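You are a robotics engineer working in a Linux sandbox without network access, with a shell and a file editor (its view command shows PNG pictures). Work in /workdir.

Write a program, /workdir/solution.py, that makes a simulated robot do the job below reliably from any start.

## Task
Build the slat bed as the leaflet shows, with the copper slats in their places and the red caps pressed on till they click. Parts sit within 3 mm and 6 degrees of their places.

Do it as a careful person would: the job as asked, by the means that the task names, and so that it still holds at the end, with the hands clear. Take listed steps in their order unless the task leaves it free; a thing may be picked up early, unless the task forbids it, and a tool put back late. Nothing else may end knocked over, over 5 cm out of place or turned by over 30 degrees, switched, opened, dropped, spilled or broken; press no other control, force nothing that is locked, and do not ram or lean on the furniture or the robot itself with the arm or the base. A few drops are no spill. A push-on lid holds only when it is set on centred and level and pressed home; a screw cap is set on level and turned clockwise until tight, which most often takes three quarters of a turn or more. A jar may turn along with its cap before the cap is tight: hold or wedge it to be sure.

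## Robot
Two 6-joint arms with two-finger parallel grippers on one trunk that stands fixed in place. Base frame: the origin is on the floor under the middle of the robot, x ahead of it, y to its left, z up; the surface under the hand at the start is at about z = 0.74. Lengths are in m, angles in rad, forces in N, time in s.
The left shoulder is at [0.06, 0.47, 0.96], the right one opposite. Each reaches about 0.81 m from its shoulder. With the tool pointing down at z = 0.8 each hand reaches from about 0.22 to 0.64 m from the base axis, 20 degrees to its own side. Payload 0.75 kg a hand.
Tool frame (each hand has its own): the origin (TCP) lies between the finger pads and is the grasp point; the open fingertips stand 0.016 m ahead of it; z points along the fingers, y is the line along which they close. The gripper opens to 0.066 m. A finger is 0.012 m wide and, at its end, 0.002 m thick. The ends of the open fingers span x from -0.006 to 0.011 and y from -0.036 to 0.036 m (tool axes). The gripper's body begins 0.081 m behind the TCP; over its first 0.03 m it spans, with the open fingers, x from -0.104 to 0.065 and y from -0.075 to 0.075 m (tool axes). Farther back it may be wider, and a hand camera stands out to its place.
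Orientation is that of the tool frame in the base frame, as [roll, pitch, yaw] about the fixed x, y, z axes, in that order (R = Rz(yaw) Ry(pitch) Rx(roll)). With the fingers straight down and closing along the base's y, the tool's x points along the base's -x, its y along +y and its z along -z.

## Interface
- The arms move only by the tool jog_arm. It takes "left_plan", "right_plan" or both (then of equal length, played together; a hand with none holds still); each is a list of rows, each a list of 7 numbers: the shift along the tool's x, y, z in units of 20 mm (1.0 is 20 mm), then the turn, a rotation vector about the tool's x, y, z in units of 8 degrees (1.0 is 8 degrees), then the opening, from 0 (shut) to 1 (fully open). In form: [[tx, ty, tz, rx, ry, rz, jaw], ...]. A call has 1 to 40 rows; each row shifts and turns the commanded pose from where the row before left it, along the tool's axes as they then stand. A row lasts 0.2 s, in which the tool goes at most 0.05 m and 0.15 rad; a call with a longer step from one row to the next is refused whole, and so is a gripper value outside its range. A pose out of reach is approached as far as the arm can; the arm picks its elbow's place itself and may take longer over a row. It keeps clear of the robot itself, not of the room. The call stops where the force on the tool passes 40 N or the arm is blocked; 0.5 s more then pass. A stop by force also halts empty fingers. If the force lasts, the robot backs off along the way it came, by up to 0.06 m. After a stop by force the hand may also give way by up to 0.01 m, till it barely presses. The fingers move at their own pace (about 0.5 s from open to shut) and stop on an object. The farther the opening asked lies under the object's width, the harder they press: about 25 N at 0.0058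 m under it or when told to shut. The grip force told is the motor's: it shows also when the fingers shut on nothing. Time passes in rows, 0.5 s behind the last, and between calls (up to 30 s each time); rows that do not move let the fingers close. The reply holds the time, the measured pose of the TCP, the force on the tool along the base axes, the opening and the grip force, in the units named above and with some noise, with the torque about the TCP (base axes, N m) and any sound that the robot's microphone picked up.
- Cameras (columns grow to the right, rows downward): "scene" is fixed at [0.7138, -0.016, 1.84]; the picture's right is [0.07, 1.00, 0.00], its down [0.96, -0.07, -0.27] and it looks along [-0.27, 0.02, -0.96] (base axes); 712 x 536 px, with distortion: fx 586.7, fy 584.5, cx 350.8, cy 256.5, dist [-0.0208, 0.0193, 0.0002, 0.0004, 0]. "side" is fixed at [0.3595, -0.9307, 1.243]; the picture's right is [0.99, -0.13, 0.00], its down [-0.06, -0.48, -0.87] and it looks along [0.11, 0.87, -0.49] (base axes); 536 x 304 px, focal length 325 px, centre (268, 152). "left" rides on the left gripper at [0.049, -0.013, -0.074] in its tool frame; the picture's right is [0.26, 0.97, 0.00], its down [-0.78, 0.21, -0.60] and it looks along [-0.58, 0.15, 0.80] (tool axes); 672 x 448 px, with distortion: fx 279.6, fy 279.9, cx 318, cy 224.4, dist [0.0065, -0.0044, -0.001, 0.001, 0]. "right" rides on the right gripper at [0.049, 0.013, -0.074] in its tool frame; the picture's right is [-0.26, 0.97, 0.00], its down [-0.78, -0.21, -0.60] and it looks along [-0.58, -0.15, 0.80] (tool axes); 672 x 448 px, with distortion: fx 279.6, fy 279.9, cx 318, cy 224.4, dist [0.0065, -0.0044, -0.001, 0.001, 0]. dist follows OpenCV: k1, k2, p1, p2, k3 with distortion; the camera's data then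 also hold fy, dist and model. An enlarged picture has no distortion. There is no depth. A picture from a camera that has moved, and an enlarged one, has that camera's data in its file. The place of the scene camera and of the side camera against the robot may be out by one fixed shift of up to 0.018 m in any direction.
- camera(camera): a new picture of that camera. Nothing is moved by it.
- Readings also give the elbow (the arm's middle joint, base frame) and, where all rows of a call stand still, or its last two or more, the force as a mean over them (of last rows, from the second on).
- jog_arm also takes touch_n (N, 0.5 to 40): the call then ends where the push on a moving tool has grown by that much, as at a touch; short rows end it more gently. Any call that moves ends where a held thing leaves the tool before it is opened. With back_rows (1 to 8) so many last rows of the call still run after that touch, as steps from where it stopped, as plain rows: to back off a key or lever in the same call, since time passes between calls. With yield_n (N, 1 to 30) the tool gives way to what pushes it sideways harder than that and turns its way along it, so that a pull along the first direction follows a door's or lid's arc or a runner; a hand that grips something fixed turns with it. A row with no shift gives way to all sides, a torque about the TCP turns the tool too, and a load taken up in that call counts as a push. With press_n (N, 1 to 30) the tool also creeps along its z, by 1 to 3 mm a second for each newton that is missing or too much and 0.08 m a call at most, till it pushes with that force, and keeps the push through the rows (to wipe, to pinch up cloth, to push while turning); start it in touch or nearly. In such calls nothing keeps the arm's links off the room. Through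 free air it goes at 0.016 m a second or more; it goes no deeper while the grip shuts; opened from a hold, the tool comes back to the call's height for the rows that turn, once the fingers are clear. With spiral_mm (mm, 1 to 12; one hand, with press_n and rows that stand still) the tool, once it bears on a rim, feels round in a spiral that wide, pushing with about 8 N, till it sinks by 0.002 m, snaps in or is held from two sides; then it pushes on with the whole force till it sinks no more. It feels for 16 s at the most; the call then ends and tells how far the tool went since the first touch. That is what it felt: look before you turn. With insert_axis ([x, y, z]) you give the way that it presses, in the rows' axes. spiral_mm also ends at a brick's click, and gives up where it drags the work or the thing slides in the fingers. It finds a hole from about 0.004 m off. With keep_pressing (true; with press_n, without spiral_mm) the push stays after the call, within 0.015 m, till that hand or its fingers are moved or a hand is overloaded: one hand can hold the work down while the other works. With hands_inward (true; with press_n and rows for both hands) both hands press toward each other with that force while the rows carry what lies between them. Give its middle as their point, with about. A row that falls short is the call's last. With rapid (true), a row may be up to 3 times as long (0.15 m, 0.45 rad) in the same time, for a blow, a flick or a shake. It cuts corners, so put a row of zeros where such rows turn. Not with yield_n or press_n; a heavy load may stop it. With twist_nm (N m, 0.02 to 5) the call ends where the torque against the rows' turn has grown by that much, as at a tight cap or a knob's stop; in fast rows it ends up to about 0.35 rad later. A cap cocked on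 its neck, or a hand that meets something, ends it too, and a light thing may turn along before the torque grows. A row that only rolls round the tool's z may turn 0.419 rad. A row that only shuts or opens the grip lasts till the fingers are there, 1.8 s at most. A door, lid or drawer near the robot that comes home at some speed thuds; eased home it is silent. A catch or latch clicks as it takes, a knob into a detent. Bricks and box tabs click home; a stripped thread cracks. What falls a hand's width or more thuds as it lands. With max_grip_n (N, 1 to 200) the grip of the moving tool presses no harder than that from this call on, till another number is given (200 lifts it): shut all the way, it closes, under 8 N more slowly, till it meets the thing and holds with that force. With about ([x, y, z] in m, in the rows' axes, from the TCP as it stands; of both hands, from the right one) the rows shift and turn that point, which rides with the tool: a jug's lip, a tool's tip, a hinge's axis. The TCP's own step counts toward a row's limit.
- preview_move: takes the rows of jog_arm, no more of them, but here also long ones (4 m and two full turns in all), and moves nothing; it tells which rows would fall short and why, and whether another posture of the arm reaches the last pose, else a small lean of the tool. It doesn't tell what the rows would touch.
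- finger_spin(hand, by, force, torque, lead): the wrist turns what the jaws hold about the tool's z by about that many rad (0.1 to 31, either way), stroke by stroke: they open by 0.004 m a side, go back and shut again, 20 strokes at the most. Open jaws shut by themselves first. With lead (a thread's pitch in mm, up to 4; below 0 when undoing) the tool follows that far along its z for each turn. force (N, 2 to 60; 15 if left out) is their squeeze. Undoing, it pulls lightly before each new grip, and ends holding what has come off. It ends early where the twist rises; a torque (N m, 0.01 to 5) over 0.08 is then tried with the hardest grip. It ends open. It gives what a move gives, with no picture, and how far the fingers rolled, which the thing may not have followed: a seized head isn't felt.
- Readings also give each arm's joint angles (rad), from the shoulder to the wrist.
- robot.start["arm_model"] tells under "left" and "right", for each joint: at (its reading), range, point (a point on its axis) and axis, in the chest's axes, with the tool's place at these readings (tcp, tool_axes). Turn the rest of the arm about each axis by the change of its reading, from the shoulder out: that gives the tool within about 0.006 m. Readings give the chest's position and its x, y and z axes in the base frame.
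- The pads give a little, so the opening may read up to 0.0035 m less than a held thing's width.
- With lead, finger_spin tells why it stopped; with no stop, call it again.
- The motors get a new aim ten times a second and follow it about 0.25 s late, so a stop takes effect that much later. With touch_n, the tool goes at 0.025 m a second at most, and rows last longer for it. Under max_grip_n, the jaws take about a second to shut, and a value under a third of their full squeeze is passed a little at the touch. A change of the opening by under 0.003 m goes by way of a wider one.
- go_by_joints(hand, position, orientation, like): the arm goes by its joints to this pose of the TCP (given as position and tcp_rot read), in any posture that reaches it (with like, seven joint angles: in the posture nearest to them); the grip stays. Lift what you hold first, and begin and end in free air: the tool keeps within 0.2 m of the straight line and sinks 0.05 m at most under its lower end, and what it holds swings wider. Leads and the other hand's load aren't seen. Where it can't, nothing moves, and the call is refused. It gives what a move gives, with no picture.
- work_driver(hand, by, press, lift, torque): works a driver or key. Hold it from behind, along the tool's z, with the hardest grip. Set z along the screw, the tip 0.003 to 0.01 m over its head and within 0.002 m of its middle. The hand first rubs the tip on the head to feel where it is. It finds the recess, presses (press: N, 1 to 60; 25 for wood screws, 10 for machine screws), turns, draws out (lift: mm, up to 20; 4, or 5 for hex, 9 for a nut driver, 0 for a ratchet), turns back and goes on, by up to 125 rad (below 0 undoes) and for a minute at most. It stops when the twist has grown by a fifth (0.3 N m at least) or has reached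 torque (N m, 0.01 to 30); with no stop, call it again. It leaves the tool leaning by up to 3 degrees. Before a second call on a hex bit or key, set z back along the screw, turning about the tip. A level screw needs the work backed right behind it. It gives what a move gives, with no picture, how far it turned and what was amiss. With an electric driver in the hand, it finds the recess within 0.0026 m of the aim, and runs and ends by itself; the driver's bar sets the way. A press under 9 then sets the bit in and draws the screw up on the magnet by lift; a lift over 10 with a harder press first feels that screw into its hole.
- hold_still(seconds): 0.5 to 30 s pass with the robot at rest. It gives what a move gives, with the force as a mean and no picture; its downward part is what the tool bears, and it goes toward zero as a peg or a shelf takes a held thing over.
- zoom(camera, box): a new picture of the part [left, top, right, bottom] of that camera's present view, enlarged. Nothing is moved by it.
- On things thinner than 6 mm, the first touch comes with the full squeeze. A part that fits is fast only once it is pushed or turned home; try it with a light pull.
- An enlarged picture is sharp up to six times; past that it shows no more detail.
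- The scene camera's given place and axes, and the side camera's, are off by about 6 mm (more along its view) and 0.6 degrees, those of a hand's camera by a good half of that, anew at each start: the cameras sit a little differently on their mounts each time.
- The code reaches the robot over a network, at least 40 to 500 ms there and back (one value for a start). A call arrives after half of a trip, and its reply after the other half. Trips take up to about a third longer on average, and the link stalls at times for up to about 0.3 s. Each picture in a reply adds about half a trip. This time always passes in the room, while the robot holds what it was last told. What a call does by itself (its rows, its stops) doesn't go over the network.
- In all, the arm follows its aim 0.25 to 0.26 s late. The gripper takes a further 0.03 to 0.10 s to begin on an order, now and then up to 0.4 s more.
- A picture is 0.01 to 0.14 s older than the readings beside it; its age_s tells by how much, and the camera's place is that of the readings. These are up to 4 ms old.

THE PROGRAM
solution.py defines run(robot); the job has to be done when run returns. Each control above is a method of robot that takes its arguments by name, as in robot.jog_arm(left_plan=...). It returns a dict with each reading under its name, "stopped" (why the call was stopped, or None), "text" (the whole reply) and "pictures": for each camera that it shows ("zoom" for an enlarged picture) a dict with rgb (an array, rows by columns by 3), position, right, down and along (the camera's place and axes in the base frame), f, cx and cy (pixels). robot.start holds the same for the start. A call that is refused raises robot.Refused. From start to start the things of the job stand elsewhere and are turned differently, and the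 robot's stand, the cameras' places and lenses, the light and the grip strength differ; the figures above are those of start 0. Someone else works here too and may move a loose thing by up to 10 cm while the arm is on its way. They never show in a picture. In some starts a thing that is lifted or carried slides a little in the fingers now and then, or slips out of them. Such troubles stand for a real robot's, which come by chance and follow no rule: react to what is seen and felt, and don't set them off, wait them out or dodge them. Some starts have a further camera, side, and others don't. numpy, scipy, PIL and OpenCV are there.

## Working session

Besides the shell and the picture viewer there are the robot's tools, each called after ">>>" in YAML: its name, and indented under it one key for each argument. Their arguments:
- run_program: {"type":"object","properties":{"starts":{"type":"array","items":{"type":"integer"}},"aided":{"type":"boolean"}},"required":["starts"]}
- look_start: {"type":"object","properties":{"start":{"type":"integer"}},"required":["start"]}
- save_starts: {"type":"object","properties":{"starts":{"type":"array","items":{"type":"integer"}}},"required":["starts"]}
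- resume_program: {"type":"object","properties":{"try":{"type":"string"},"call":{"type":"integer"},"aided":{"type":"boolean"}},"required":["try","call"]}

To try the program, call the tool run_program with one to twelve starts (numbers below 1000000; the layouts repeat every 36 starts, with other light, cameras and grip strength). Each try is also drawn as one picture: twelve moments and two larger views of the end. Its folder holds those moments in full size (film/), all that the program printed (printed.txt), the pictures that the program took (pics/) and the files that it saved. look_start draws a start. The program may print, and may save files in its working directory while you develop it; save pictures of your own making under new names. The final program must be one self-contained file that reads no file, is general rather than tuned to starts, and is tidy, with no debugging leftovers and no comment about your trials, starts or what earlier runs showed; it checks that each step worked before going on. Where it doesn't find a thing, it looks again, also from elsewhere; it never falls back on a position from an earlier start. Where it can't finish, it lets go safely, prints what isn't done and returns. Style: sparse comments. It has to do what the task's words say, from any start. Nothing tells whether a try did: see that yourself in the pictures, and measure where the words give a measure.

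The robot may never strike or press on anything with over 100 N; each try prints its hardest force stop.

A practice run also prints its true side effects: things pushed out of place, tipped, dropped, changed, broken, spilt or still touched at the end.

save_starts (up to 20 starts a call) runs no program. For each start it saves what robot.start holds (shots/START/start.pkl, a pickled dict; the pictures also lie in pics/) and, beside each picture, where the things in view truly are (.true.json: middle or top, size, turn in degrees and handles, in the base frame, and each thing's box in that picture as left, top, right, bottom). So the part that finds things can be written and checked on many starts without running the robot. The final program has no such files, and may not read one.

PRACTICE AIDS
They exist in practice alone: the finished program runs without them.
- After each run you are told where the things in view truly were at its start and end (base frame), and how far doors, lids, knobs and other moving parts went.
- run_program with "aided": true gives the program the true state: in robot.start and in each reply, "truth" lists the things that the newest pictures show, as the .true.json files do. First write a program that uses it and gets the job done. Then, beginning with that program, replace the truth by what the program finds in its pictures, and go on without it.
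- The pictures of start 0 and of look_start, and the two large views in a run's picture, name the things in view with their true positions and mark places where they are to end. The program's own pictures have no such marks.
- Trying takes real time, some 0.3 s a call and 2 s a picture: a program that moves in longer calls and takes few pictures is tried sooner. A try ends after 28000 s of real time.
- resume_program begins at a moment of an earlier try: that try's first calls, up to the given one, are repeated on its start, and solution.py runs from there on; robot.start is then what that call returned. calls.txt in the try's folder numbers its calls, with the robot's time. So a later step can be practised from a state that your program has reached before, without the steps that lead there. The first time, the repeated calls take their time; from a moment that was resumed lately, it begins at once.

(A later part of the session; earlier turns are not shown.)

```bash
cd /workdir; cat src/a_geometry.py src/b_vision.py
```

```text
"""Builds the slat bed of the leaflet with both arms.

Things are located by fitting their edges to the camera pictures. One Kalman filter holds their
places together with the errors of the cameras and arms, so each picture also calibrates the robot.
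"""
import contextlib
import functools
import itertools
import re
from collections import Counter, namedtuple

import cv2
import numpy as np
from scipy.spatial import ConvexHull
from scipy.spatial.transform import Rotation

cv2.setNumThreads(1)

MM = 1e-3
TABLE = 0.74
CRUISE = TABLE + 0.108          # nothing that travels hangs lower than this
COPPER_SLOTS = (3, 5, 6, 8)
PITCH = 26
FULL_OPENING = 0.066


class Trouble(Exception):
    """A step did not work out."""


# ---------------------------------------------------------------- poses

def pose(p=(0, 0, 0), R=None):
    T = np.eye(4)
    T[:3, 3] = p
    if R is not None:
        T[:3, :3] = R
    return T


def rot_x(a):
    c, s = np.cos(a), np.sin(a)
    return np.array([[1, 0, 0], [0, c, -s], [0, s, c]])


def rot_y(a):
    c, s = np.cos(a), np.sin(a)
    return np.array([[c, 0, s], [0, 1, 0], [-s, 0, c]])


def rot_z(a):
    c, s = np.cos(a), np.sin(a)
    return np.array([[c, -s, 0], [s, c, 0], [0, 0, 1]])


def flat(x, y, z, yaw=0.0):
    return pose((x, y, z), rot_z(yaw))


def yaw_of(T):
    return np.arctan2(T[1, 0], T[0, 0])


def twist(v):
    return pose(v[:3], cv2.Rodrigues(np.array(v[3:], float))[0])


def untwist(T):
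    return np.r_[T[:3, 3], cv2.Rodrigues(T[:3, :3])[0].ravel()]


def inv(T):
    return pose(-T[:3, 3] @ T[:3, :3], T[:3, :3].T)


def carry(T, points):
    return np.asarray(points) @ T[:3, :3].T + T[:3, 3]


def raised(T, height):
    return pose((0, 0, height)) @ T


def backed(T, distance):
    return T @ pose((0, 0, -distance))


def between(A, B, share):
    return A @ twist(share * untwist(inv(A) @ B))


def pointing(heading, lean):
    """Tool axes for fingers that point down and lean toward a heading."""
    return rot_z(heading) @ rot_y(np.pi - lean)


def nearness(T):
    return lambda other: np.linalg.norm(other[:3, 3] - T[:3, 3])


def spread(mm, degrees):
    return np.r_[np.broadcast_to(mm, 3) * MM, np.radians(np.broadcast_to(degrees, 3))]


# ---------------------------------------------------------------- shapes (in mm)

def corners(xs, ys, zs):
    return np.array(list(itertools.product(xs, ys, zs)), float)


def rectangle(x0, x1, y0, y1, z):
    return [(x0, y0, z), (x1, y0, z), (x1, y1, z), (x0, y1, z)]


def rounded(half_x, half_y, radius, z):
    return [(sx * (half_x - radius) + radius * np.cos(a), sy * (half_y - radius) + radius * np.sin(a), z)
            for k, (sx, sy) in enumerate([(1, 1), (-1, 1), (-1, -1), (1, -1)])
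            for a in (k + np.arange(4) / 3) * np.pi / 2]


def circle(x, y, z, radius, n):
    return [(x + radius * np.cos(a), y + radius * np.sin(a), z) for a in np.arange(n) * 2 * np.pi / n]


def along_edges(edges, step):
    """Points along line segments, with their directions, segment numbers and spacings."""
    first, run = edges[:, 0], edges[:, 1] - edges[:, 0]
    length = np.linalg.norm(run, axis=1)
    count = np.maximum(1, (length / step).astype(int))
    k = np.repeat(np.arange(len(edges)), count)
    share = (np.arange(len(k)) - np.repeat(np.cumsum(count) - count, count) + 0.5) / count[k]
    return first[k] + run[k] * share[:, None], (run / length[:, None])[k], k, (length / count)[k]


class Shape:
    """Edges to be seen, and convex solids that hide things or collide."""

    def __init__(self):
        self.edges, self.hulls, self.posts = [], [], []
        self.usual = 0.66       # share of the edges that a right fit mostly finds

    def line(self, points, closed=False):
        points = np.array(points, float) * MM
        self.edges += list(zip(points, np.roll(points, -1, 0)))[:None if closed else -1]

    def solid(self, points):
        self.hulls.append(np.array(points, float) * MM)

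    def prism(self, near, far):
        self.line(near, True)
        self.line(far, True)
        for pair in zip(near, far):
            self.line(pair)

    def plate(self, profile, thickness):
        self.prism(*([(x, y, z) for x, z in profile] for y in (-thickness / 2, thickness / 2)))

    def block(self, near, far):
        self.prism(near, far)
        self.solid(near + far)

    def post(self, x, y, radius, z0, z1):
        self.posts.append(np.array([x, y, radius, z0, z1]) * MM)
        self.solid(circle(x, y, z0, radius, 8) + circle(x, y, z1, radius, 8))

    def done(self):
        self.edges = np.array(self.edges)
        planes = [np.unique(ConvexHull(h).equations.round(7), axis=0) for h in self.hulls]
        most = max(map(len, planes))
        self.planes = np.array([np.resize(p, (most, 4)) for p in planes])
        vertices = np.vstack(self.hulls)
        self.low, self.high = vertices.min(0), vertices.max(0)
        self.box = corners(*zip(self.low, self.high))
        self.vertices = vertices
        self.skin = np.vstack([vertices, along_edges(self.edges, 5 * MM)[0]])
        return self


FLOOR, BLOCK_TOP, PIN_TOP, COMB_Y, PIN_X, PIN_Y = 6.9, 49.4, 66, 54, 143, 76
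COMB_BASE, COMB_TOP, NOTCH_FLOOR, FENCE_BASE, CAP_TOP = 9.1, 38.3, 20.5, 4.5, 16.8
CAP_REST = 56.5                 # where a cap comes to rest on its pin before it is pressed
NOTCHES = (np.arange(10) - 4.5) * PITCH
TRAY_SIZE, TRAY_FLOOR, HOLDER_FLOOR, TRAY_COMBS = (170, 137.5), 5, 9, (107.5, 77.5)
RACK_SIZE = (100, 138.5)


def frame_shape():
    s = Shape()
    length, width, wall, inner, block = 152, 90, 43.2, 86.4, (136.2, 148)
    s.line(rectangle(-length, length, -width, width, 2.9), True)
    s.line(rectangle(-block[0], block[0], -inner, inner, FLOOR), True)
    s.solid(corners((-length, length), (-width, width), (0, FLOOR)))
    near, far, top, bevel = COMB_Y - 2.5, COMB_Y + 2.5, BLOCK_TOP, 2
    middle = [(-near, FLOOR), (-near, top - bevel), (bevel - near, top), (near - bevel, top),
              (near, top - bevel), (near, FLOOR)]
    outer = [(far, FLOOR), (far, top - bevel), (far + bevel, top), (86, top), (86, FLOOR)]
    for e in (1, -1):
        s.line([(-length, e * width, 2.9), (-length, e * width, wall), (length, e * width, wall),
                (length, e * width, 2.9)])
        s.line([(-block[0], e * inner, wall), (block[0], e * inner, wall)])
        s.line([(e * length, -inner, 45.4), (e * length, inner, 45.4)])
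        s.solid(corners((-length, length), (e * width, e * inner), (0, wall)))
        s.solid(corners((e * length, e * block[1]), (-inner, inner), (0, 45.4)))
        for profile in (middle, outer, [(-y, z) for y, z in outer]):
            s.line([(e * block[0], y, z) for y, z in profile])
            s.line([(e * block[1], y, z) for y, z in profile[1:-1]])
            for y, z in profile[1:-1]:
                s.line([(e * x, y, z) for x in block])
            s.solid([(e * x, y, z) for y, z in profile for x in block])
        for y in (PIN_Y, -PIN_Y):
            s.post(e * PIN_X, y, 3.5, top, PIN_TOP - 1.1)
            s.line(circle(e * PIN_X, y, PIN_TOP - 1.1, 3.5, 12), True)
            s.line(circle(e * PIN_X, y, PIN_TOP, 2.4, 8), True)
    return s.done()


def pan_shape():
    s = Shape()
    s.usual = 0.5
    s.line(rounded(100, 37, 6, 19), True)
    s.line(rounded(97.5, 34.5, 4, 19), True)
    s.line(rounded(100, 37, 6, 0.5), True)
    s.solid(corners((-97, 97), (-34, 34), (0, 2)))
    for e in (1, -1):
        s.solid(corners((-94, 94), (e * 34.7, e * 36.8), (0, 19)))
        s.solid(corners((e * 97.7, e * 99.8), (-31, 31), (0, 19)))
    return s.done()


def comb_shape():
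    s = Shape()
    length, top, bevel = 147, COMB_TOP, 2
    profile = [(length, top), (length, bevel), (length - bevel, 0), (bevel - length, 0),
               (-length, bevel), (-length, top)]
    for x in NOTCHES:
        profile += [(x - 4, top), (x - 2, top - bevel), (x - 2, NOTCH_FLOOR), (x + 2, NOTCH_FLOOR),
                    (x + 2, top - bevel), (x + 4, top)]
    s.plate(profile, 4)
    s.solid(corners((bevel - length, length - bevel), (-2, 2), (0, NOTCH_FLOOR)))
    for a, b in zip(np.r_[-length, NOTCHES + 2], np.r_[NOTCHES - 2, length]):
        tooth = [(a, bevel), (b, bevel), (a, top - bevel), (b, top - bevel), (a + bevel, top), (b - bevel, top)]
        s.solid([(x, y, z) for x, z in tooth for y in (-2, 2)])
    return s.done()


def slat_shape():
    s = Shape()
    half = [(83, 0), (85, 2), (85, 19.2), (64, 19.2), (64, 37.6), (62, 39.6)]
    s.plate(half + [(-x, z) for x, z in half[::-1]], 2.6)
    for piece in (half[:3], [(64, 0)] + half[4:]):
        s.solid([(e * x, y, z) for x, z in piece for e in (1, -1) for y in (-1.3, 1.3)])
    return s.done()


def fence_shape():
    s = Shape()
    s.block(rectangle(-152, 152, -10, 10, 0), rectangle(-152, 152, -10, 10, FENCE_BASE))
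    s.block(rectangle(-104.6, 104.6, -2.8, 2.8, FENCE_BASE), rectangle(-104.6, 104.6, -2.8, 2.8, 35.3))
    for x in (PIN_X, -PIN_X):
        s.line(circle(x, 0, FENCE_BASE, 4.3, 12), True)
    return s.done()


def cap_shape():
    s = Shape()
    s.usual = 0.6
    s.post(0, 0, 8, 0, CAP_TOP - 0.8)
    for z, radius in ((CAP_TOP - 0.8, 8), (11, 8), (0, 8), (0, 3.7)):
        s.line(circle(0, 0, z, radius, 16), True)
    return s.done()


def tray_shape(size, holders):
    s = Shape()
    x, y = size
    s.line(rounded(x, y, 12, 9), True)
    s.line(rounded(x - 4, y - 4, 8, 9), True)
    s.solid(corners((4 - x, x - 4), (4 - y, y - 4), (0, TRAY_FLOOR)))
    for e in (1, -1):
        s.solid(corners((12 - x, x - 12), (e * (y - 4), e * y), (0, 9)))
        s.solid(corners((e * (x - 4), e * x), (12 - y, y - 12), (0, 9)))
        s.solid(corners((e * (holders[0] - 5), e * (holders[0] + 5)), holders[1:], (TRAY_FLOOR, 20)))
    return s.done()


@functools.lru_cache(None)
def finger_shape(opening_mm):
    s = Shape()
    g = opening_mm / 2
    levels = [(16.5, -3, 10, 0, 2.5), (0, -9, 13, 0, 9), (-22, -18, 18, 1.5, 20), (-46, -29, 31, 4, 29),
              (-75, -24, 24, 6, 29)]
    for e in (1, -1):
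        faces = [rectangle(x0, x1, e * (g + y0), e * (g + y1), z) for z, x0, x1, y0, y1 in levels]
        for near, far in zip(faces, faces[1:]):
            s.block(near, far)
    return s.done()


def hand_shape():
    s = Shape()
    s.block(rectangle(-24, 24, -78, 78, -73), rectangle(-36, 33, -78, 78, -102))
    s.block(rectangle(-42, 42, -40, 40, -102), rectangle(-42, 42, -42, 42, -235))
    s.block(rectangle(-110, -40, -27, 27, -92), rectangle(-120, -40, -27, 27, -122))
    s.block(rectangle(-120, -40, -27, 27, -122), rectangle(-82, -40, -27, 27, -141))
    s.block(rectangle(42, 62, -27, 27, -70), rectangle(24, 68, -27, 27, -94))
    return s.done()


def link_shape():
    s = Shape()
    s.block(rectangle(-45, 45, -50, 50, -45), rectangle(-40, 40, -42, 42, 300))
    return s.done()


def backdrop_shape():
    """Space kept free for what stands behind the work."""
    s = Shape()
    s.block(rectangle(0, 300, 0, 1000, 0), rectangle(130, 300, 0, 1000, 330))
    return s.done()


def kerb_shape():
    """Space kept free for what lies beside the work."""
    s = Shape()
    s.block(rectangle(250, 900, -150, 150, 0), rectangle(250, 900, -150, 150, 60))
    return s.done()


def sweep_shape():
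    """The frame with room for the fingers that slide it."""
    s = Shape()
    s.block(rectangle(-160, 160, -98, 98, 0), rectangle(-160, 160, -98, 98, 60))
    return s.done()


FRAME, HAND, LINK = frame_shape(), hand_shape(), link_shape()
BACKDROP, KERB, SWEEP = backdrop_shape(), kerb_shape(), sweep_shape()
TRAY, RACK = tray_shape(TRAY_SIZE, (100, 65, 120)), tray_shape(RACK_SIZE, (50, -128, 128))

# Where a part may be gripped: places along and across it, height of the fingertips, width between them and
# how much wider they open. roll turns all that about the part's length, heading the hand alone about the upright;
# push: how far the fingers feel for the ground.
Spot = namedtuple("Spot", "offsets walls tip width wide cost roll push heading", defaults=(0, 0, 0, 0))
# turns: symmetry; slack: opening added to let it go; weight in N
Kind = namedtuple("Kind", "name shape turns slack weight spots")
MAKESHIFT = 4                   # spots that cost this much serve only to pick up a fallen part


def fallen_spots(thickness, height, tip):
    """A pinch at the very top, for a part that stands close to another, and grips for one that lies flat."""
    return (Spot((-26, 0, 26), (0,), height - 8.5, thickness, 6, MAKESHIFT),
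            *(Spot((-26, 0, 26), (e * height / 2,), tip, height, 14, MAKESHIFT, e * np.pi / 2, 5.5) for e in (1, -1)))


PAN = Kind("pan", pan_shape(), 2, 10, 1.3, (Spot((-40, -20, 0, 20, 40), (35.8, -35.8), 4.5, 2.7, 18),))
COMB = Kind("comb", comb_shape(), 2, 7, 3.2, (
    Spot((-52, -26, 0, 26, 52), (0,), 16, 4, 16), *fallen_spots(4, COMB_TOP, 0.5)))
SLAT = Kind("slat", slat_shape(), 2, 7, 1.2, (
    Spot((-40, -27, -14, 0, 14, 27, 40), (0,), 18, 2.6, 13), *fallen_spots(2.6, 39.6, 1.2)))
FENCE = Kind("fence", fence_shape(), 2, 6, 1.7, (
    Spot((-50, -25, 0, 25, 50), (0,), 15, 5.6, 18), *fallen_spots(5.6, 35.3, 1.5)))
CAP = Kind("cap", cap_shape(), 12, 10, 0, (
    *(Spot((0,), (0,), tip, 16, 20, cost) for tip, cost in ((3, 0), (7, 1), (10.6, 3))),
    Spot((-3.5,), (0,), 4, 16, 20, 3.5),
    *(Spot((0,), (CAP_TOP / 2,), tip, 16, 16, MAKESHIFT + (tip > -4), np.pi / 2, 0, heading)
      for tip in (-4, -2.5) for heading in (0, np.pi / 2, -np.pi / 2)),
    Spot((-3.5,), (0,), 4 - CAP_TOP, 16, 20, MAKESHIFT, np.pi)))
ON_SIDE = pose((-CAP_TOP / 2 * MM, 0, 0.008), rot_y(np.pi / 2))
ON_HEAD = pose((0, 0, CAP_TOP * MM), rot_x(np.pi))
LONG_WALL = Kind("wall", FRAME, 2, 10, 0, (Spot((-110, -75, -40, 0, 40, 75, 110), (88.2, -88.2), 20, 3.6, 18),))
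END_WALL = Kind("end", FRAME, 2, 10, 0, (Spot((-32, 0, 32), (144, -144), 27, 16, 18),))
SLAT_END = Kind("slat", SLAT.shape, 2, 7, 0, tuple(Spot((-77, -81), (0,), tip, 2.6, 6, tip / 6) for tip in (3, 6, 9)))


def distance_to(shape, T, points, limit):
    local = (points - T[:3, 3]) @ T[:3, :3]
    local = local[((local > shape.low - limit) & (local < shape.high + limit)).all(1)]
    if not len(local):
        return limit
    planes = shape.planes.reshape(-1, 4)
    depth = (local @ planes[:, :3].T + planes[:, 3]).reshape(len(local), *shape.planes.shape[:2])
    return min(limit, depth.max(2).min())


def gap(these, those, limit=0.02):
    """Least distance, up to the limit, between two lists of (shape, pose)."""
    for (a, A), (b, B) in itertools.product(these, those):
        box = carry(inv(A) @ B, b.box)
        if (box.min(0) < a.high + limit).all() and (box.max(0) > a.low - limit).all():
            limit = min(distance_to(a, A, carry(B, b.skin), limit), distance_to(b, B, carry(A, a.skin), limit))
            if limit <= 0:
                break
    return limit


def lowest(bodies):
    return min((shape.vertices @ T[2, :3]).min() + T[2, 3] for shape, T in bodies)


def hidden(eye, points, bodies):
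    """Which points the bodies hide from the eye."""
< truncated lines 402-574 >
...rections and weights."""
        camera, T = self.node.T, thing.T
        eye, edges = carry(inv(T), camera[:3, 3]), [thing.shape.edges]
        for x, y, radius, z0, z1 in thing.shape.posts:
            dx, dy = eye[:2] - (x, y)
            if np.hypot(dx, dy) > 1.2 * radius:
                for a in np.arctan2(dy, dx) + np.array([1, -1]) * np.arccos(radius / np.hypot(dx, dy)):
                    edges.append([[(x + radius * np.cos(a), y + radius * np.sin(a), z) for z in (z0, z1)]])
        points, directions, k, step = along_edges(np.vstack(edges), 1.2 * MM)
        M = inv(camera) @ T
        local, run = carry(M, points), directions @ M[:3, :3].T
        z = np.maximum(local[:, 2:], 1e-3)
        u = self.centre + self.f * local[:, :2] / z
        stride = self.f * np.linalg.norm(run[:, :2] - local[:, :2] * run[:, 2:] / z, axis=1) / z[:, 0] * step
        stride *= (z[:, 0] > 0.02) & (u > 3).all(1) & (u < self.size - 4).all(1)
        total = np.bincount(k, stride)
        reached = np.cumsum(stride) - (np.cumsum(total) - total)[k]
        every = (total / np.clip(total // spacing, 1, 40))[k] + 1e-9
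        i = np.flatnonzero((np.floor(reached / every + 0.5) > np.floor((reached - stride) / every + 0.5))
                           & (total[k] > 2.5) & (stride > 0))
        i = i[~hidden(camera[:3, 3], carry(T, points[i]), bodies)]
        weight = 1 / np.sqrt(np.maximum(1, np.bincount(k[i], minlength=1)[k[i]] / 4))
        return points[i], directions[i], weight * min(1, 40 / (weight.sum() + 1e-9))


class Fit:
    """Moves the world's estimate until the edges of some things lie on those of one picture."""

    def __init__(self, view, things, bodies):
        self.view, self.things, self.bodies = view, things, bodies
        self.world = world = view.node.world
        nodes = {n for leaf in [view.node] + [t.node for t in things] for n in leaf.lineage()}
        slots = np.sort(np.concatenate([n.slots for n in nodes]))
        variance, axes = np.linalg.eigh(world.cov[np.ix_(slots, slots)])
        live = variance > 1e-12
        self.gain = world.cov[:, slots] @ (axes[:, live] / np.sqrt(variance[live]))
        self.origin, self.z = world.x.copy(), np.zeros(live.sum())
        self.share, self.count = dict.fromkeys(things, 0.0), dict.fromkeys(things, 0)
        self.posterior = np.eye(len(self.z))
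        if self.sample():
            self.solve()
        self.T = things[0].T
        world.x = self.origin.copy()

    def accept(self):
        self.put(self.z)
        self.world.cov -= self.gain @ (np.eye(len(self.z)) - self.posterior) @ self.gain.T

    def put(self, z):
        self.z = z
        self.world.x = self.origin + self.gain @ z

    def sample(self):
        bodies = self.bodies()
        sets = [(thing, *self.view.outline(thing, bodies)) for thing in self.things]
        self.sets = [s for s in sets if len(s[1])]
        return bool(self.sets)

    def project(self):
        """Pixels of the edge points, their normals, and how the pixels move with z."""
        camera, eye, out = self.view.node.T, self.view.node.sensitivity(), []
        for thing, points, directions, _ in self.sets:
            T = thing.T
            at = carry(T, points)
            local, run = carry(inv(camera), at), directions @ (camera[:3, :3].T @ T[:3, :3]).T
            slant = local[:, :2] / local[:, 2:]
            tangent = run[:, :2] - slant * run[:, 2:]
            normal = tangent[:, ::-1] * (-1, 1) / (np.linalg.norm(tangent, axis=1)[:, None] + 1e-12)
            shift = (camera[:3, :2].T - slant[:, :, None] * camera[:3, 2]) * self.view.f / local[:, 2:, None]
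            motion = np.concatenate([shift, np.cross(at[:, None], shift)], 2)
            out.append((self.view.centre + self.view.f * slant, normal, motion,
                        (thing.node.sensitivity() - eye) @ self.gain))
        return out

    def search(self):
        """Starting points for the fit, found by a coarse to fine random search."""
        rng, sets = np.random.default_rng(0), self.project()
        picks = [slice(None, None, 1 + len(s[0]) * len(sets) // 320) for s in sets]
        u, normal = (np.vstack([s[k][i] for s, i in zip(sets, picks)]) for k in (0, 1))
        moves = np.vstack([s[2][i] @ s[3] for s, i in zip(sets, picks)])
        facing = np.round(np.arctan2(normal[:, 1], normal[:, 0]) * 8 / np.pi).astype(int)[:, None] % 8
        _, size, axes = np.linalg.svd(moves.reshape(-1, len(self.z)) / np.sqrt(len(u)), full_matrices=False)
        size, axes = size[size > 0.6], axes[size > 0.6]
        if np.linalg.norm(size) < 2:
            return []
        moves, u = (moves @ axes.T).astype("f4"), u.astype("f4")[..., None] + 0.5

        def value(trials, radius):
            maps = self.view.edge_map(radius)
            cell = ((u + moves @ trials.T.astype("f4")) / (radius // 2)).astype("i4")
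            found = maps[facing, cell[:, 1].clip(0, maps.shape[1] - 1), cell[:, 0].clip(0, maps.shape[2] - 1)]
            return found.mean(0) - 0.003 * (trials ** 2).sum(1)

        radius = int(np.clip(2 ** np.ceil(np.log2(np.linalg.norm(size) / 3.5)), 2, 16))
        trials = 1.2 * rng.normal(size=(600 * min(radius, 4), len(size)))
        trials[0] = 0
        while radius >= 2:
            for _ in range(2):
                trials, best = trials[np.argsort(-value(trials, radius))[:400]], []
                while len(trials) and len(best) < 20:
                    best.append(trials[0])
                    trials = trials[np.linalg.norm((trials - trials[0]) * size, axis=1) > radius]
                trials = np.repeat(best, 30, 0)
                trials += rng.normal(size=trials.shape) * np.minimum(0.5, 0.4 * radius / size)
                trials = np.vstack([best, trials])
            radius //= 2
        return [b @ axes for b in best[:4]]

    def refine(self, reach):
        sets = self.project()
        J = np.vstack([np.einsum("ni,nij->nj", normal, motion) @ S for _, normal, motion, S in sets])
        offset, weight = self.view.edges_across(*(np.vstack([s[k] for s in sets]) for k in (0, 1)), reach)
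        trust = np.concatenate([s[3] for s in self.sets])
        step = np.zeros(len(self.z))
        for sigma in np.geomspace(max(reach / 2, 0.8), 0.8, 6):
            match = weight * np.exp(-0.5 * ((offset - (J @ step)[:, None]) / sigma) ** 2)
            total = match.sum(1) + 1e-9
            strength = trust * total / (total + 0.15) / sigma ** 2
            H = (J.T * strength) @ J + np.eye(len(step))
            step = np.linalg.solve(H, J.T @ (strength * (match * offset).sum(1) / total) - self.z)
        self.put(self.z + step)
        self.posterior = np.linalg.inv(H)
        hits = np.split(match.max(1), np.cumsum([len(s[1]) for s in self.sets])[:-1])
        self.share, self.count = dict.fromkeys(self.things, 0.0), dict.fromkeys(self.things, 0)
        for (thing, *_), hit in zip(self.sets, hits):
            self.share[thing], self.count[thing] = hit.mean(), len(hit)
        return np.average([h.mean() for h in hits], weights=[s[3].sum() for s in self.sets]) \
            - 0.002 * self.z @ self.z

    def solve(self):
        tried = []
        for z in [self.z] + self.search():
            self.put(z)
            self.refine(4)
            tried.append((self.refine(2.5), self.z))
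        self.put(max(tried, key=lambda t: t[0])[1])
        if self.sample():
            for reach in (3, 2, 2):
                self.refine(reach)


# ---------------------------------------------------------------- rough search

def tumbles(shape, last, views, count=30000):
    """Poses near the last known one, at any tilt, in which a long part's edges meet those of several pictures."""
    rng, middle = np.random.default_rng(0), shape.box.mean(0)
    points, directions, _, step = along_edges(shape.edges, MM)
    pick = rng.choice(len(points), 70, replace=False, p=step / step.sum())
    marks = np.vstack([points[pick], points[pick] + MM * directions[pick]]) - middle
    half = shape.high - middle
    levers = np.hypot(np.roll(half, 1), np.roll(half, 2))

    def value(R, p, radius):
        total = 0
        for view in views:
            C, maps = inv(view.node.T), view.edge_map(radius)
            local = (C[:3, :3] @ R).astype("f4") @ marks.T.astype("f4") + carry(C, p).astype("f4")[..., None]
            u, ahead = np.split(view.f * local[:, :2] / np.maximum(local[:, 2:], 0.01), 2, axis=2)
            facing = np.round(np.arctan2(*(ahead - u).transpose(1, 0, 2)) * -8 / np.pi).astype(int) % 8
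            x, y = ((u + view.centre[:, None] + 0.5) // (radius // 2)).astype(int).transpose(1, 0, 2)
            inside = (x >= 0) & (x < maps.shape[2]) & (y >= 0) & (y < maps.shape[1])
            total = total + (maps[facing, y * inside, x * inside] * inside).mean(1)
        return total - 100 * np.maximum(0, TABLE - 2 * MM - p[:, 2] + abs(R[:, 2]) @ half)

    angles = rng.normal(size=(count, 3)) * (0.25, 0.1, 0.7) + (yaw_of(last), 0, 0)
    angles[::4, 0] = rng.uniform(-np.pi, np.pi, len(angles[::4]))
    angles[::3, 2] = rng.choice([-np.pi / 2, np.pi / 2], len(angles[::3]))
    R = Rotation.from_euler("ZYX", angles).as_matrix()
    p = np.c_[last[:2, 3] + 0.025 * rng.normal(size=(count, 2)), TABLE + abs(R[:, 2]) @ half + rng.exponential(0.02, count)]
    for radius, keep in ((16, 300), (16, 200), (8, 150), (8, 100), (4, 60), (4, 40), (4, 30), (2, 16), (2, 10)):
        order, best = np.argsort(-value(R, p, radius))[:3000], []
        probes = (R[order] @ np.diag(half)[:, [0, 2]] * 0.7).reshape(-1, 6)
        probes = np.c_[p[order], probes * np.where(probes[:, ::2] @ last[:3, 0] < 0, -1, 1)[:, None] ** np.tile((1, 0), 3)]
        while len(order) and len(best) < keep:
            best.append(order[0])
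            far = np.linalg.norm(probes - probes[0], axis=1) > 0.003 + 0.0004 * radius
            order, probes = order[far], probes[far]
        found = [pose(p[i] - R[i] @ middle, R[i]) for i in best]
        again = np.repeat(best, 12000 // len(best))
        noise = rng.normal(size=(len(again), 6)) * 0.0004 * radius * rng.random((len(again), 1))
        R = np.vstack([R[best], R[again] @ Rotation.from_rotvec(noise[:, 3:] / levers).as_matrix()])
        p = np.vstack([p[best], p[again] + noise[:, :3]])
    return found


class Chart:
    """A picture laid flat on a level above the table."""
    CELL = 0.003
    X, Y = np.meshgrid(np.arange(0.15, 0.85, CELL), np.arange(-0.95, 0.7, CELL), indexing="ij")

    def __init__(self, view, height):
        self.z = TABLE + height * MM
        log = view.colour(np.dstack([self.X, self.Y, np.full_like(self.X, self.z)]))
        self.valid = cv2.erode((log.min(2) > 2.6).astype("u1"), np.ones((3, 3), "u1")) > 0
        self.log = log
        red, green, blue = log.transpose(2, 0, 1)
        self.warm, self.yellow = red - green, green - blue
        wood = self.valid & (self.X > 0.38) & (abs(self.Y + 0.1) < 0.5) & (self.warm > 0.03)
        for tint in (self.warm, self.yellow):
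            tint -= np.median(tint[wood]) if wood.any() else 0

    def table_edge(self):
        tint = (self.warm + self.yellow)[:, abs(self.Y[0] + 0.1) < 0.5]
        step = np.median(tint[3:] - tint[:-3], axis=1)
        return self.X[np.argmax(step[:100]), 0] + 1.5 * self.CELL

    def rectangles(self, half, mask, edge_weight, count):
        """The best places for a rectangle that has edges all round and is filled with the mask."""
        gx, gy = (cv2.Sobel(self.log, -1, *d, scale=1 / 8) * self.valid[..., None] for d in ((0, 1), (1, 0)))
        layers = np.dstack([(gx * gx).mean(2), (gx * gy).mean(2), (gy * gy).mean(2), mask * self.valid])
        a, b = (int(round(h * MM / self.CELL)) for h in half)
        rows, columns = np.nonzero(cv2.blur(layers[..., 3], (2 * b + 1, 2 * b + 1)) > 0.1)
        if not len(rows):
            return []
        hull = cv2.convexHull(np.c_[rows, columns].astype("f4"))[:, 0]
        found = []
        for yaw in np.radians(np.arange(0, 180, 1.5)):
            R = rot_z(yaw)[:2, :2]
            low = (hull @ R).min(0) - (a + 3, b + 3)
            size = ((hull @ R).max(0) - low + (a + 4, b + 4)).astype(int)
            M = np.c_[R[::-1, ::-1], (R @ low)[::-1]]
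            turned = cv2.warpAffine(layers.astype("f4"), M, tuple(size[::-1].tolist()),
                                    flags=cv2.WARP_INVERSE_MAP | cv2.INTER_LINEAR)
            xx, xy, yy, inside = cv2.split(turned)
            c, s = map(float, R[:, 0])
            lengthwise = c * c * xx + 2 * c * s * xy + s * s * yy
            crosswise = xx + yy - lengthwise
            soft = xx + yy + 0.025 ** 2
            ends = cv2.blur(np.maximum(lengthwise - crosswise, 0) / soft, (2 * b - 1, 2)) + 0.03
            sides = cv2.blur(np.maximum(crosswise - lengthwise, 0) / soft, (2, 2 * a - 1)) + 0.03
            edges = ends[:-2 * a, b:-b] * ends[2 * a:, b:-b] * sides[a:-a, :-2 * b] * sides[a:-a, 2 * b:]
            score = edges ** (edge_weight / 4) * cv2.blur(inside, (2 * b + 1, 2 * a + 1))[a:-a, b:-b]
            for _ in range(count):
                _, best, _, (j, i) = cv2.minMaxLoc(score)
                found.append((best, *(R @ (low + (i + a, j + b)) * self.CELL + (self.X[0, 0], self.Y[0, 0])), yaw))
                score[max(0, i - a):i + a, max(0, j - b - 2):j + b + 2] = 0
        kept = []
        for score, x, y, yaw in sorted(found, reverse=True):
            local = [abs(carry(inv(T), (x, y, TABLE)))[:2] for T in kept]
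            if score > 0.02 and all((d > np.array(half) * MM * (0.5, 1)).any() for d in local):
                kept.append(flat(x, y, TABLE, yaw))
            if len(kept) == count:
                break
        return kept

    def red_spots(self):
        red = self.valid & (self.warm > 0.15) & (self.yellow < -0.05) & (self.warm - self.yellow > 0.38)
        _, _, stats, centres = cv2.connectedComponentsWithStats(red.astype("u1"))
        return [flat(self.X[0, 0] + i * self.CELL, self.Y[0, 0] + j * self.CELL, TABLE)
                for (_, _, w, h, area), (j, i) in sorted(zip(stats[1:], centres[1:]), key=lambda s: -s[0][4])
                if area >= 7 and max(w, h) <= 14]


def candidates(view, name):
    """Likely places of a thing on the table, best first."""
    chart = Chart(view, {"frame": 40, "pan": 22, "fence": 12, "cap": 12}.get(name, 8))
    grey = chart.warm + chart.yellow < -0.13
    if name == "frame":
        return chart.rectangles((152, 90), chart.warm < -0.24, 0.3, 2)
    if name == "tray":
        return chart.rectangles(TRAY_SIZE, grey & (chart.warm > -0.24), 1, 2)
    if name == "rack":
        return chart.rectangles(RACK_SIZE, (grey | (chart.warm > 0.2)) & (chart.warm > -0.26), 1, 3)
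    if name == "pan":
        return chart.rectangles((99, 36), grey & (chart.warm > -0.26), 1, 4)
    if name == "fence":
        return chart.rectangles((152, 10), (chart.yellow > 0.28) & (chart.warm < 0.25), 0.3, 3)
    return chart.red_spots() if name == "cap" else []
```

```bash
cd /workdir; sed -n 400,415p src/a_geometry.py; sed -n 1,160p src/b_vision.py
```

```text
def hidden(eye, points, bodies):
    """Which points the bodies hide from the eye."""
    out = np.zeros(len(points), bool)
    for shape, T in bodies:
        origin, rays = (eye - T[:3, 3]) @ T[:3, :3], (points - eye) @ T[:3, :3] + 1e-12
        a, b = (shape.low - origin) / rays, (shape.high - origin) / rays
        enter, leave = np.minimum(a, b).max(1), np.maximum(a, b).min(1)
        near = np.flatnonzero(~out & (np.maximum(enter, 0) < np.minimum(leave, 1)))
        if len(near):
            height = shape.planes[..., :3] @ origin + shape.planes[..., 3] + 0.35 * MM
            outside = height.max(1) > 0.004
            planes = shape.planes[outside]
            slope = (rays[near] @ planes[..., :3].reshape(-1, 3).T).reshape(len(near), *planes.shape[:2])
            t = -height[outside] / (slope + 1e-15)
            out[near] = (np.where(slope < 0, t, 0).max(2) < np.where(slope >= 0, t, 1).min(2)).any(1)
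    return out


# ---------------------------------------------------------------- estimation

class World:
    """Deviations of all uncertain poses from their nominal values, with one joint covariance."""

    def __init__(self):
        self.x = np.zeros(0)
        self.cov = np.zeros((0, 0))

    def allot(self):
        self.x, self.cov = np.pad(self.x, (0, 6)), np.pad(self.cov, (0, 6))
        return np.arange(len(self.x) - 6, len(self.x))


class Node:
    """An uncertain pose in the frame of its parent."""

    def __init__(self, world, nominal, sigma, parent=None):
        self.world, self.slots = world, world.allot()
        self.reset(nominal, sigma, parent)

    def reset(self, nominal, sigma, parent=None):
        self.nominal, self.parent = nominal, parent
        self.fade(0, sigma)

    def fade(self, keep, sigma):
        self.world.x[self.slots] *= keep
        self.world.cov[self.slots] *= keep
        self.world.cov[:, self.slots] *= keep
        self.loosen(sigma * np.sqrt(1 - keep ** 2))

    def loosen(self, sigma):
        self.world.cov[self.slots, self.slots] += sigma ** 2

    @property
    def local(self):
        return self.nominal @ twist(self.world.x[self.slots])

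    @property
    def T(self):
        return self.local if self.parent is None else self.parent.T @ self.local

    def lineage(self):
        return [self] + (self.parent.lineage() if self.parent else [])

    def axes(self):
        """Twists in the world (velocity at its origin, spin) per unit of the six deviations."""
        T = self.T
        R = T[:3, :3]
        return np.block([[R, np.cross(T[:3, 3], R.T).T], [np.zeros((3, 3)), R]])

    def sensitivity(self):
        out = np.zeros((6, len(self.world.x)))
        for node in self.lineage():
            out[:, node.slots] = node.axes()
        return out


def doubt(node, other, points):
    """Greatest level standard deviation of points riding on one node, against another."""
    S = node.sensitivity() - other.sensitivity()
    moves = S[:3] + np.cross(S[3:].T, np.asarray(points)[:, None]).transpose(0, 2, 1)
    return np.sqrt(((moves[:, :2] @ node.world.cov) * moves[:, :2]).sum(2).max())


class Thing:
    def __init__(self, name, shape, node, kind=None):
        self.name, self.shape, self.node, self.kind = name, shape, node, kind
        self.seat, self.homes, self.clicked = None, [], False

    @property
    def T(self):
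        return self.node.T

    @property
    def body(self):
        return self.shape, self.T

    def box(self):
        return carry(self.T, self.shape.box)


# ---------------------------------------------------------------- pictures

class View:
    def __init__(self, picture, node, arms=None):
        self.node, self.arms, self.rgb, self.f = node, arms, picture["rgb"], picture["f"]
        self.centre = np.array([picture["cx"], picture["cy"]]) - 0.5
        self.size = np.array(self.rgb.shape[1::-1])
        if "dist" in picture:
            K = np.array([[self.f, 0, self.centre[0]], [0, picture["fy"], self.centre[1]], [0, 0, 1]])
            square = K.copy()
            square[1, 1] = self.f
            self.rgb = cv2.undistort(self.rgb, K, np.array(picture["dist"], float), None, square)
        self.log = cv2.GaussianBlur(np.log(self.rgb.astype("f4") + 12), (0, 0), 0.7)
        self.maps, self.unexplained = {}, True

    def pixel(self, points):
        local = carry(inv(self.node.T), points)
        return self.centre + self.f * local[..., :2] / np.maximum(local[..., 2:], 1e-3)

    def colour(self, points):
        u = self.pixel(points).astype("f4").reshape(-1, points.shape[-2], 2)
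        return cv2.remap(self.log, u[..., 0], u[..., 1], cv2.INTER_LINEAR).reshape(points.shape)

    def explain(self, bodies):
        """Leaves the edges of these bodies out of the edge maps."""
        mask = np.zeros(self.size[::-1], "u1")
        for shape, T in bodies:
            points = carry(T, along_edges(shape.edges, 0.8 * MM)[0])
            u = self.pixel(points).round().astype(int)
            inside = (u >= 0).all(1) & (u < self.size).all(1)
            u = u[inside][~hidden(self.node.T[:3, 3], points[inside], bodies)]
            mask[u[:, 1], u[:, 0]] = 1
        self.maps, self.unexplained = {}, cv2.dilate(mask, np.ones((4, 4), "u1")) == 0

    def edge_map(self, radius):
        """Edge strength in eight directions, smeared by the radius, on a grid of half that radius."""
        if radius not in self.maps:
            cell = radius // 2
            gx, gy = (cv2.Sobel(self.log, -1, *d, scale=1 / 8) for d in ((1, 0), (0, 1)))
            xx, xy, yy = (gx * gx).mean(2), (gx * gy).mean(2), (gy * gy).mean(2)
            strength, angle = np.sqrt(xx + yy), 0.5 * np.arctan2(2 * xy, xx - yy)
            U, V = np.meshgrid(*(np.arange(n, dtype="f4") for n in self.size))
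            dx, dy = np.cos(angle), np.sin(angle)
            ridge = (strength > 0.012) & self.unexplained
            for e in (1, -1):
                ridge &= strength >= cv2.remap(strength, U + e * dx, V + e * dy, cv2.INTER_LINEAR)
            y, x = np.nonzero(ridge)
            weight = 1 / (1 + (0.03 / strength[y, x]) ** 2)
            maps = np.zeros((8, self.size[1] // cell + 1, self.size[0] // cell + 1), "f4")
            for k, m in enumerate(maps):
                np.maximum.at(m, (y // cell, x // cell),
                              weight * np.maximum(0, np.cos(2 * angle[y, x] - k * np.pi / 4)) ** 4)
                m[:] = cv2.GaussianBlur(cv2.dilate(m, np.ones((3, 3), "u1")), (0, 0), 1.2)
                m -= 0.5 * cv2.blur(m, (17, 17))
            self.maps[radius] = maps
        return self.maps[radius]

    def edges_across(self, u, normal, reach):
        """Offsets and weights of the picture's edges along short lines through the pixels."""
        steps = np.arange(-reach - 1, reach + 1.01, 0.5)
        profile = 0
        for side in (-1.5, 0, 1.5):
            at = u[:, None] + normal[:, None] * steps[:, None] + side * normal[:, None, ::-1] * (1, -1)
            at = at.astype("f4")
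            profile = profile + cv2.remap(self.log, at[..., 0], at[..., 1], cv2.INTER_CUBIC,
                                          borderMode=cv2.BORDER_REPLICATE) / 3
        slope = np.sqrt(((profile[:, 2:] - profile[:, :-2]) ** 2).mean(2))
        left, mid, right = slope[:, :-2], slope[:, 1:-1], slope[:, 2:]
        weight = ((mid > left) & (mid >= right) & (mid > 0.012)) * mid ** 2 / (mid ** 2 + 0.03 ** 2)
        offset = steps[2:-2] + 0.25 * (left - right) / np.minimum(left - 2 * mid + right, -1e-9) * (weight > 0)
        best = np.argsort(-weight, 1)[:, :3]
        return np.take_along_axis(offset, best, 1), np.take_along_axis(weight, best, 1)

    def outline(self, thing, bodies, spacing=6):
        """Points on the visible edges of a thing, in its frame, with directions and weights."""
        camera, T = self.node.T, thing.T
```

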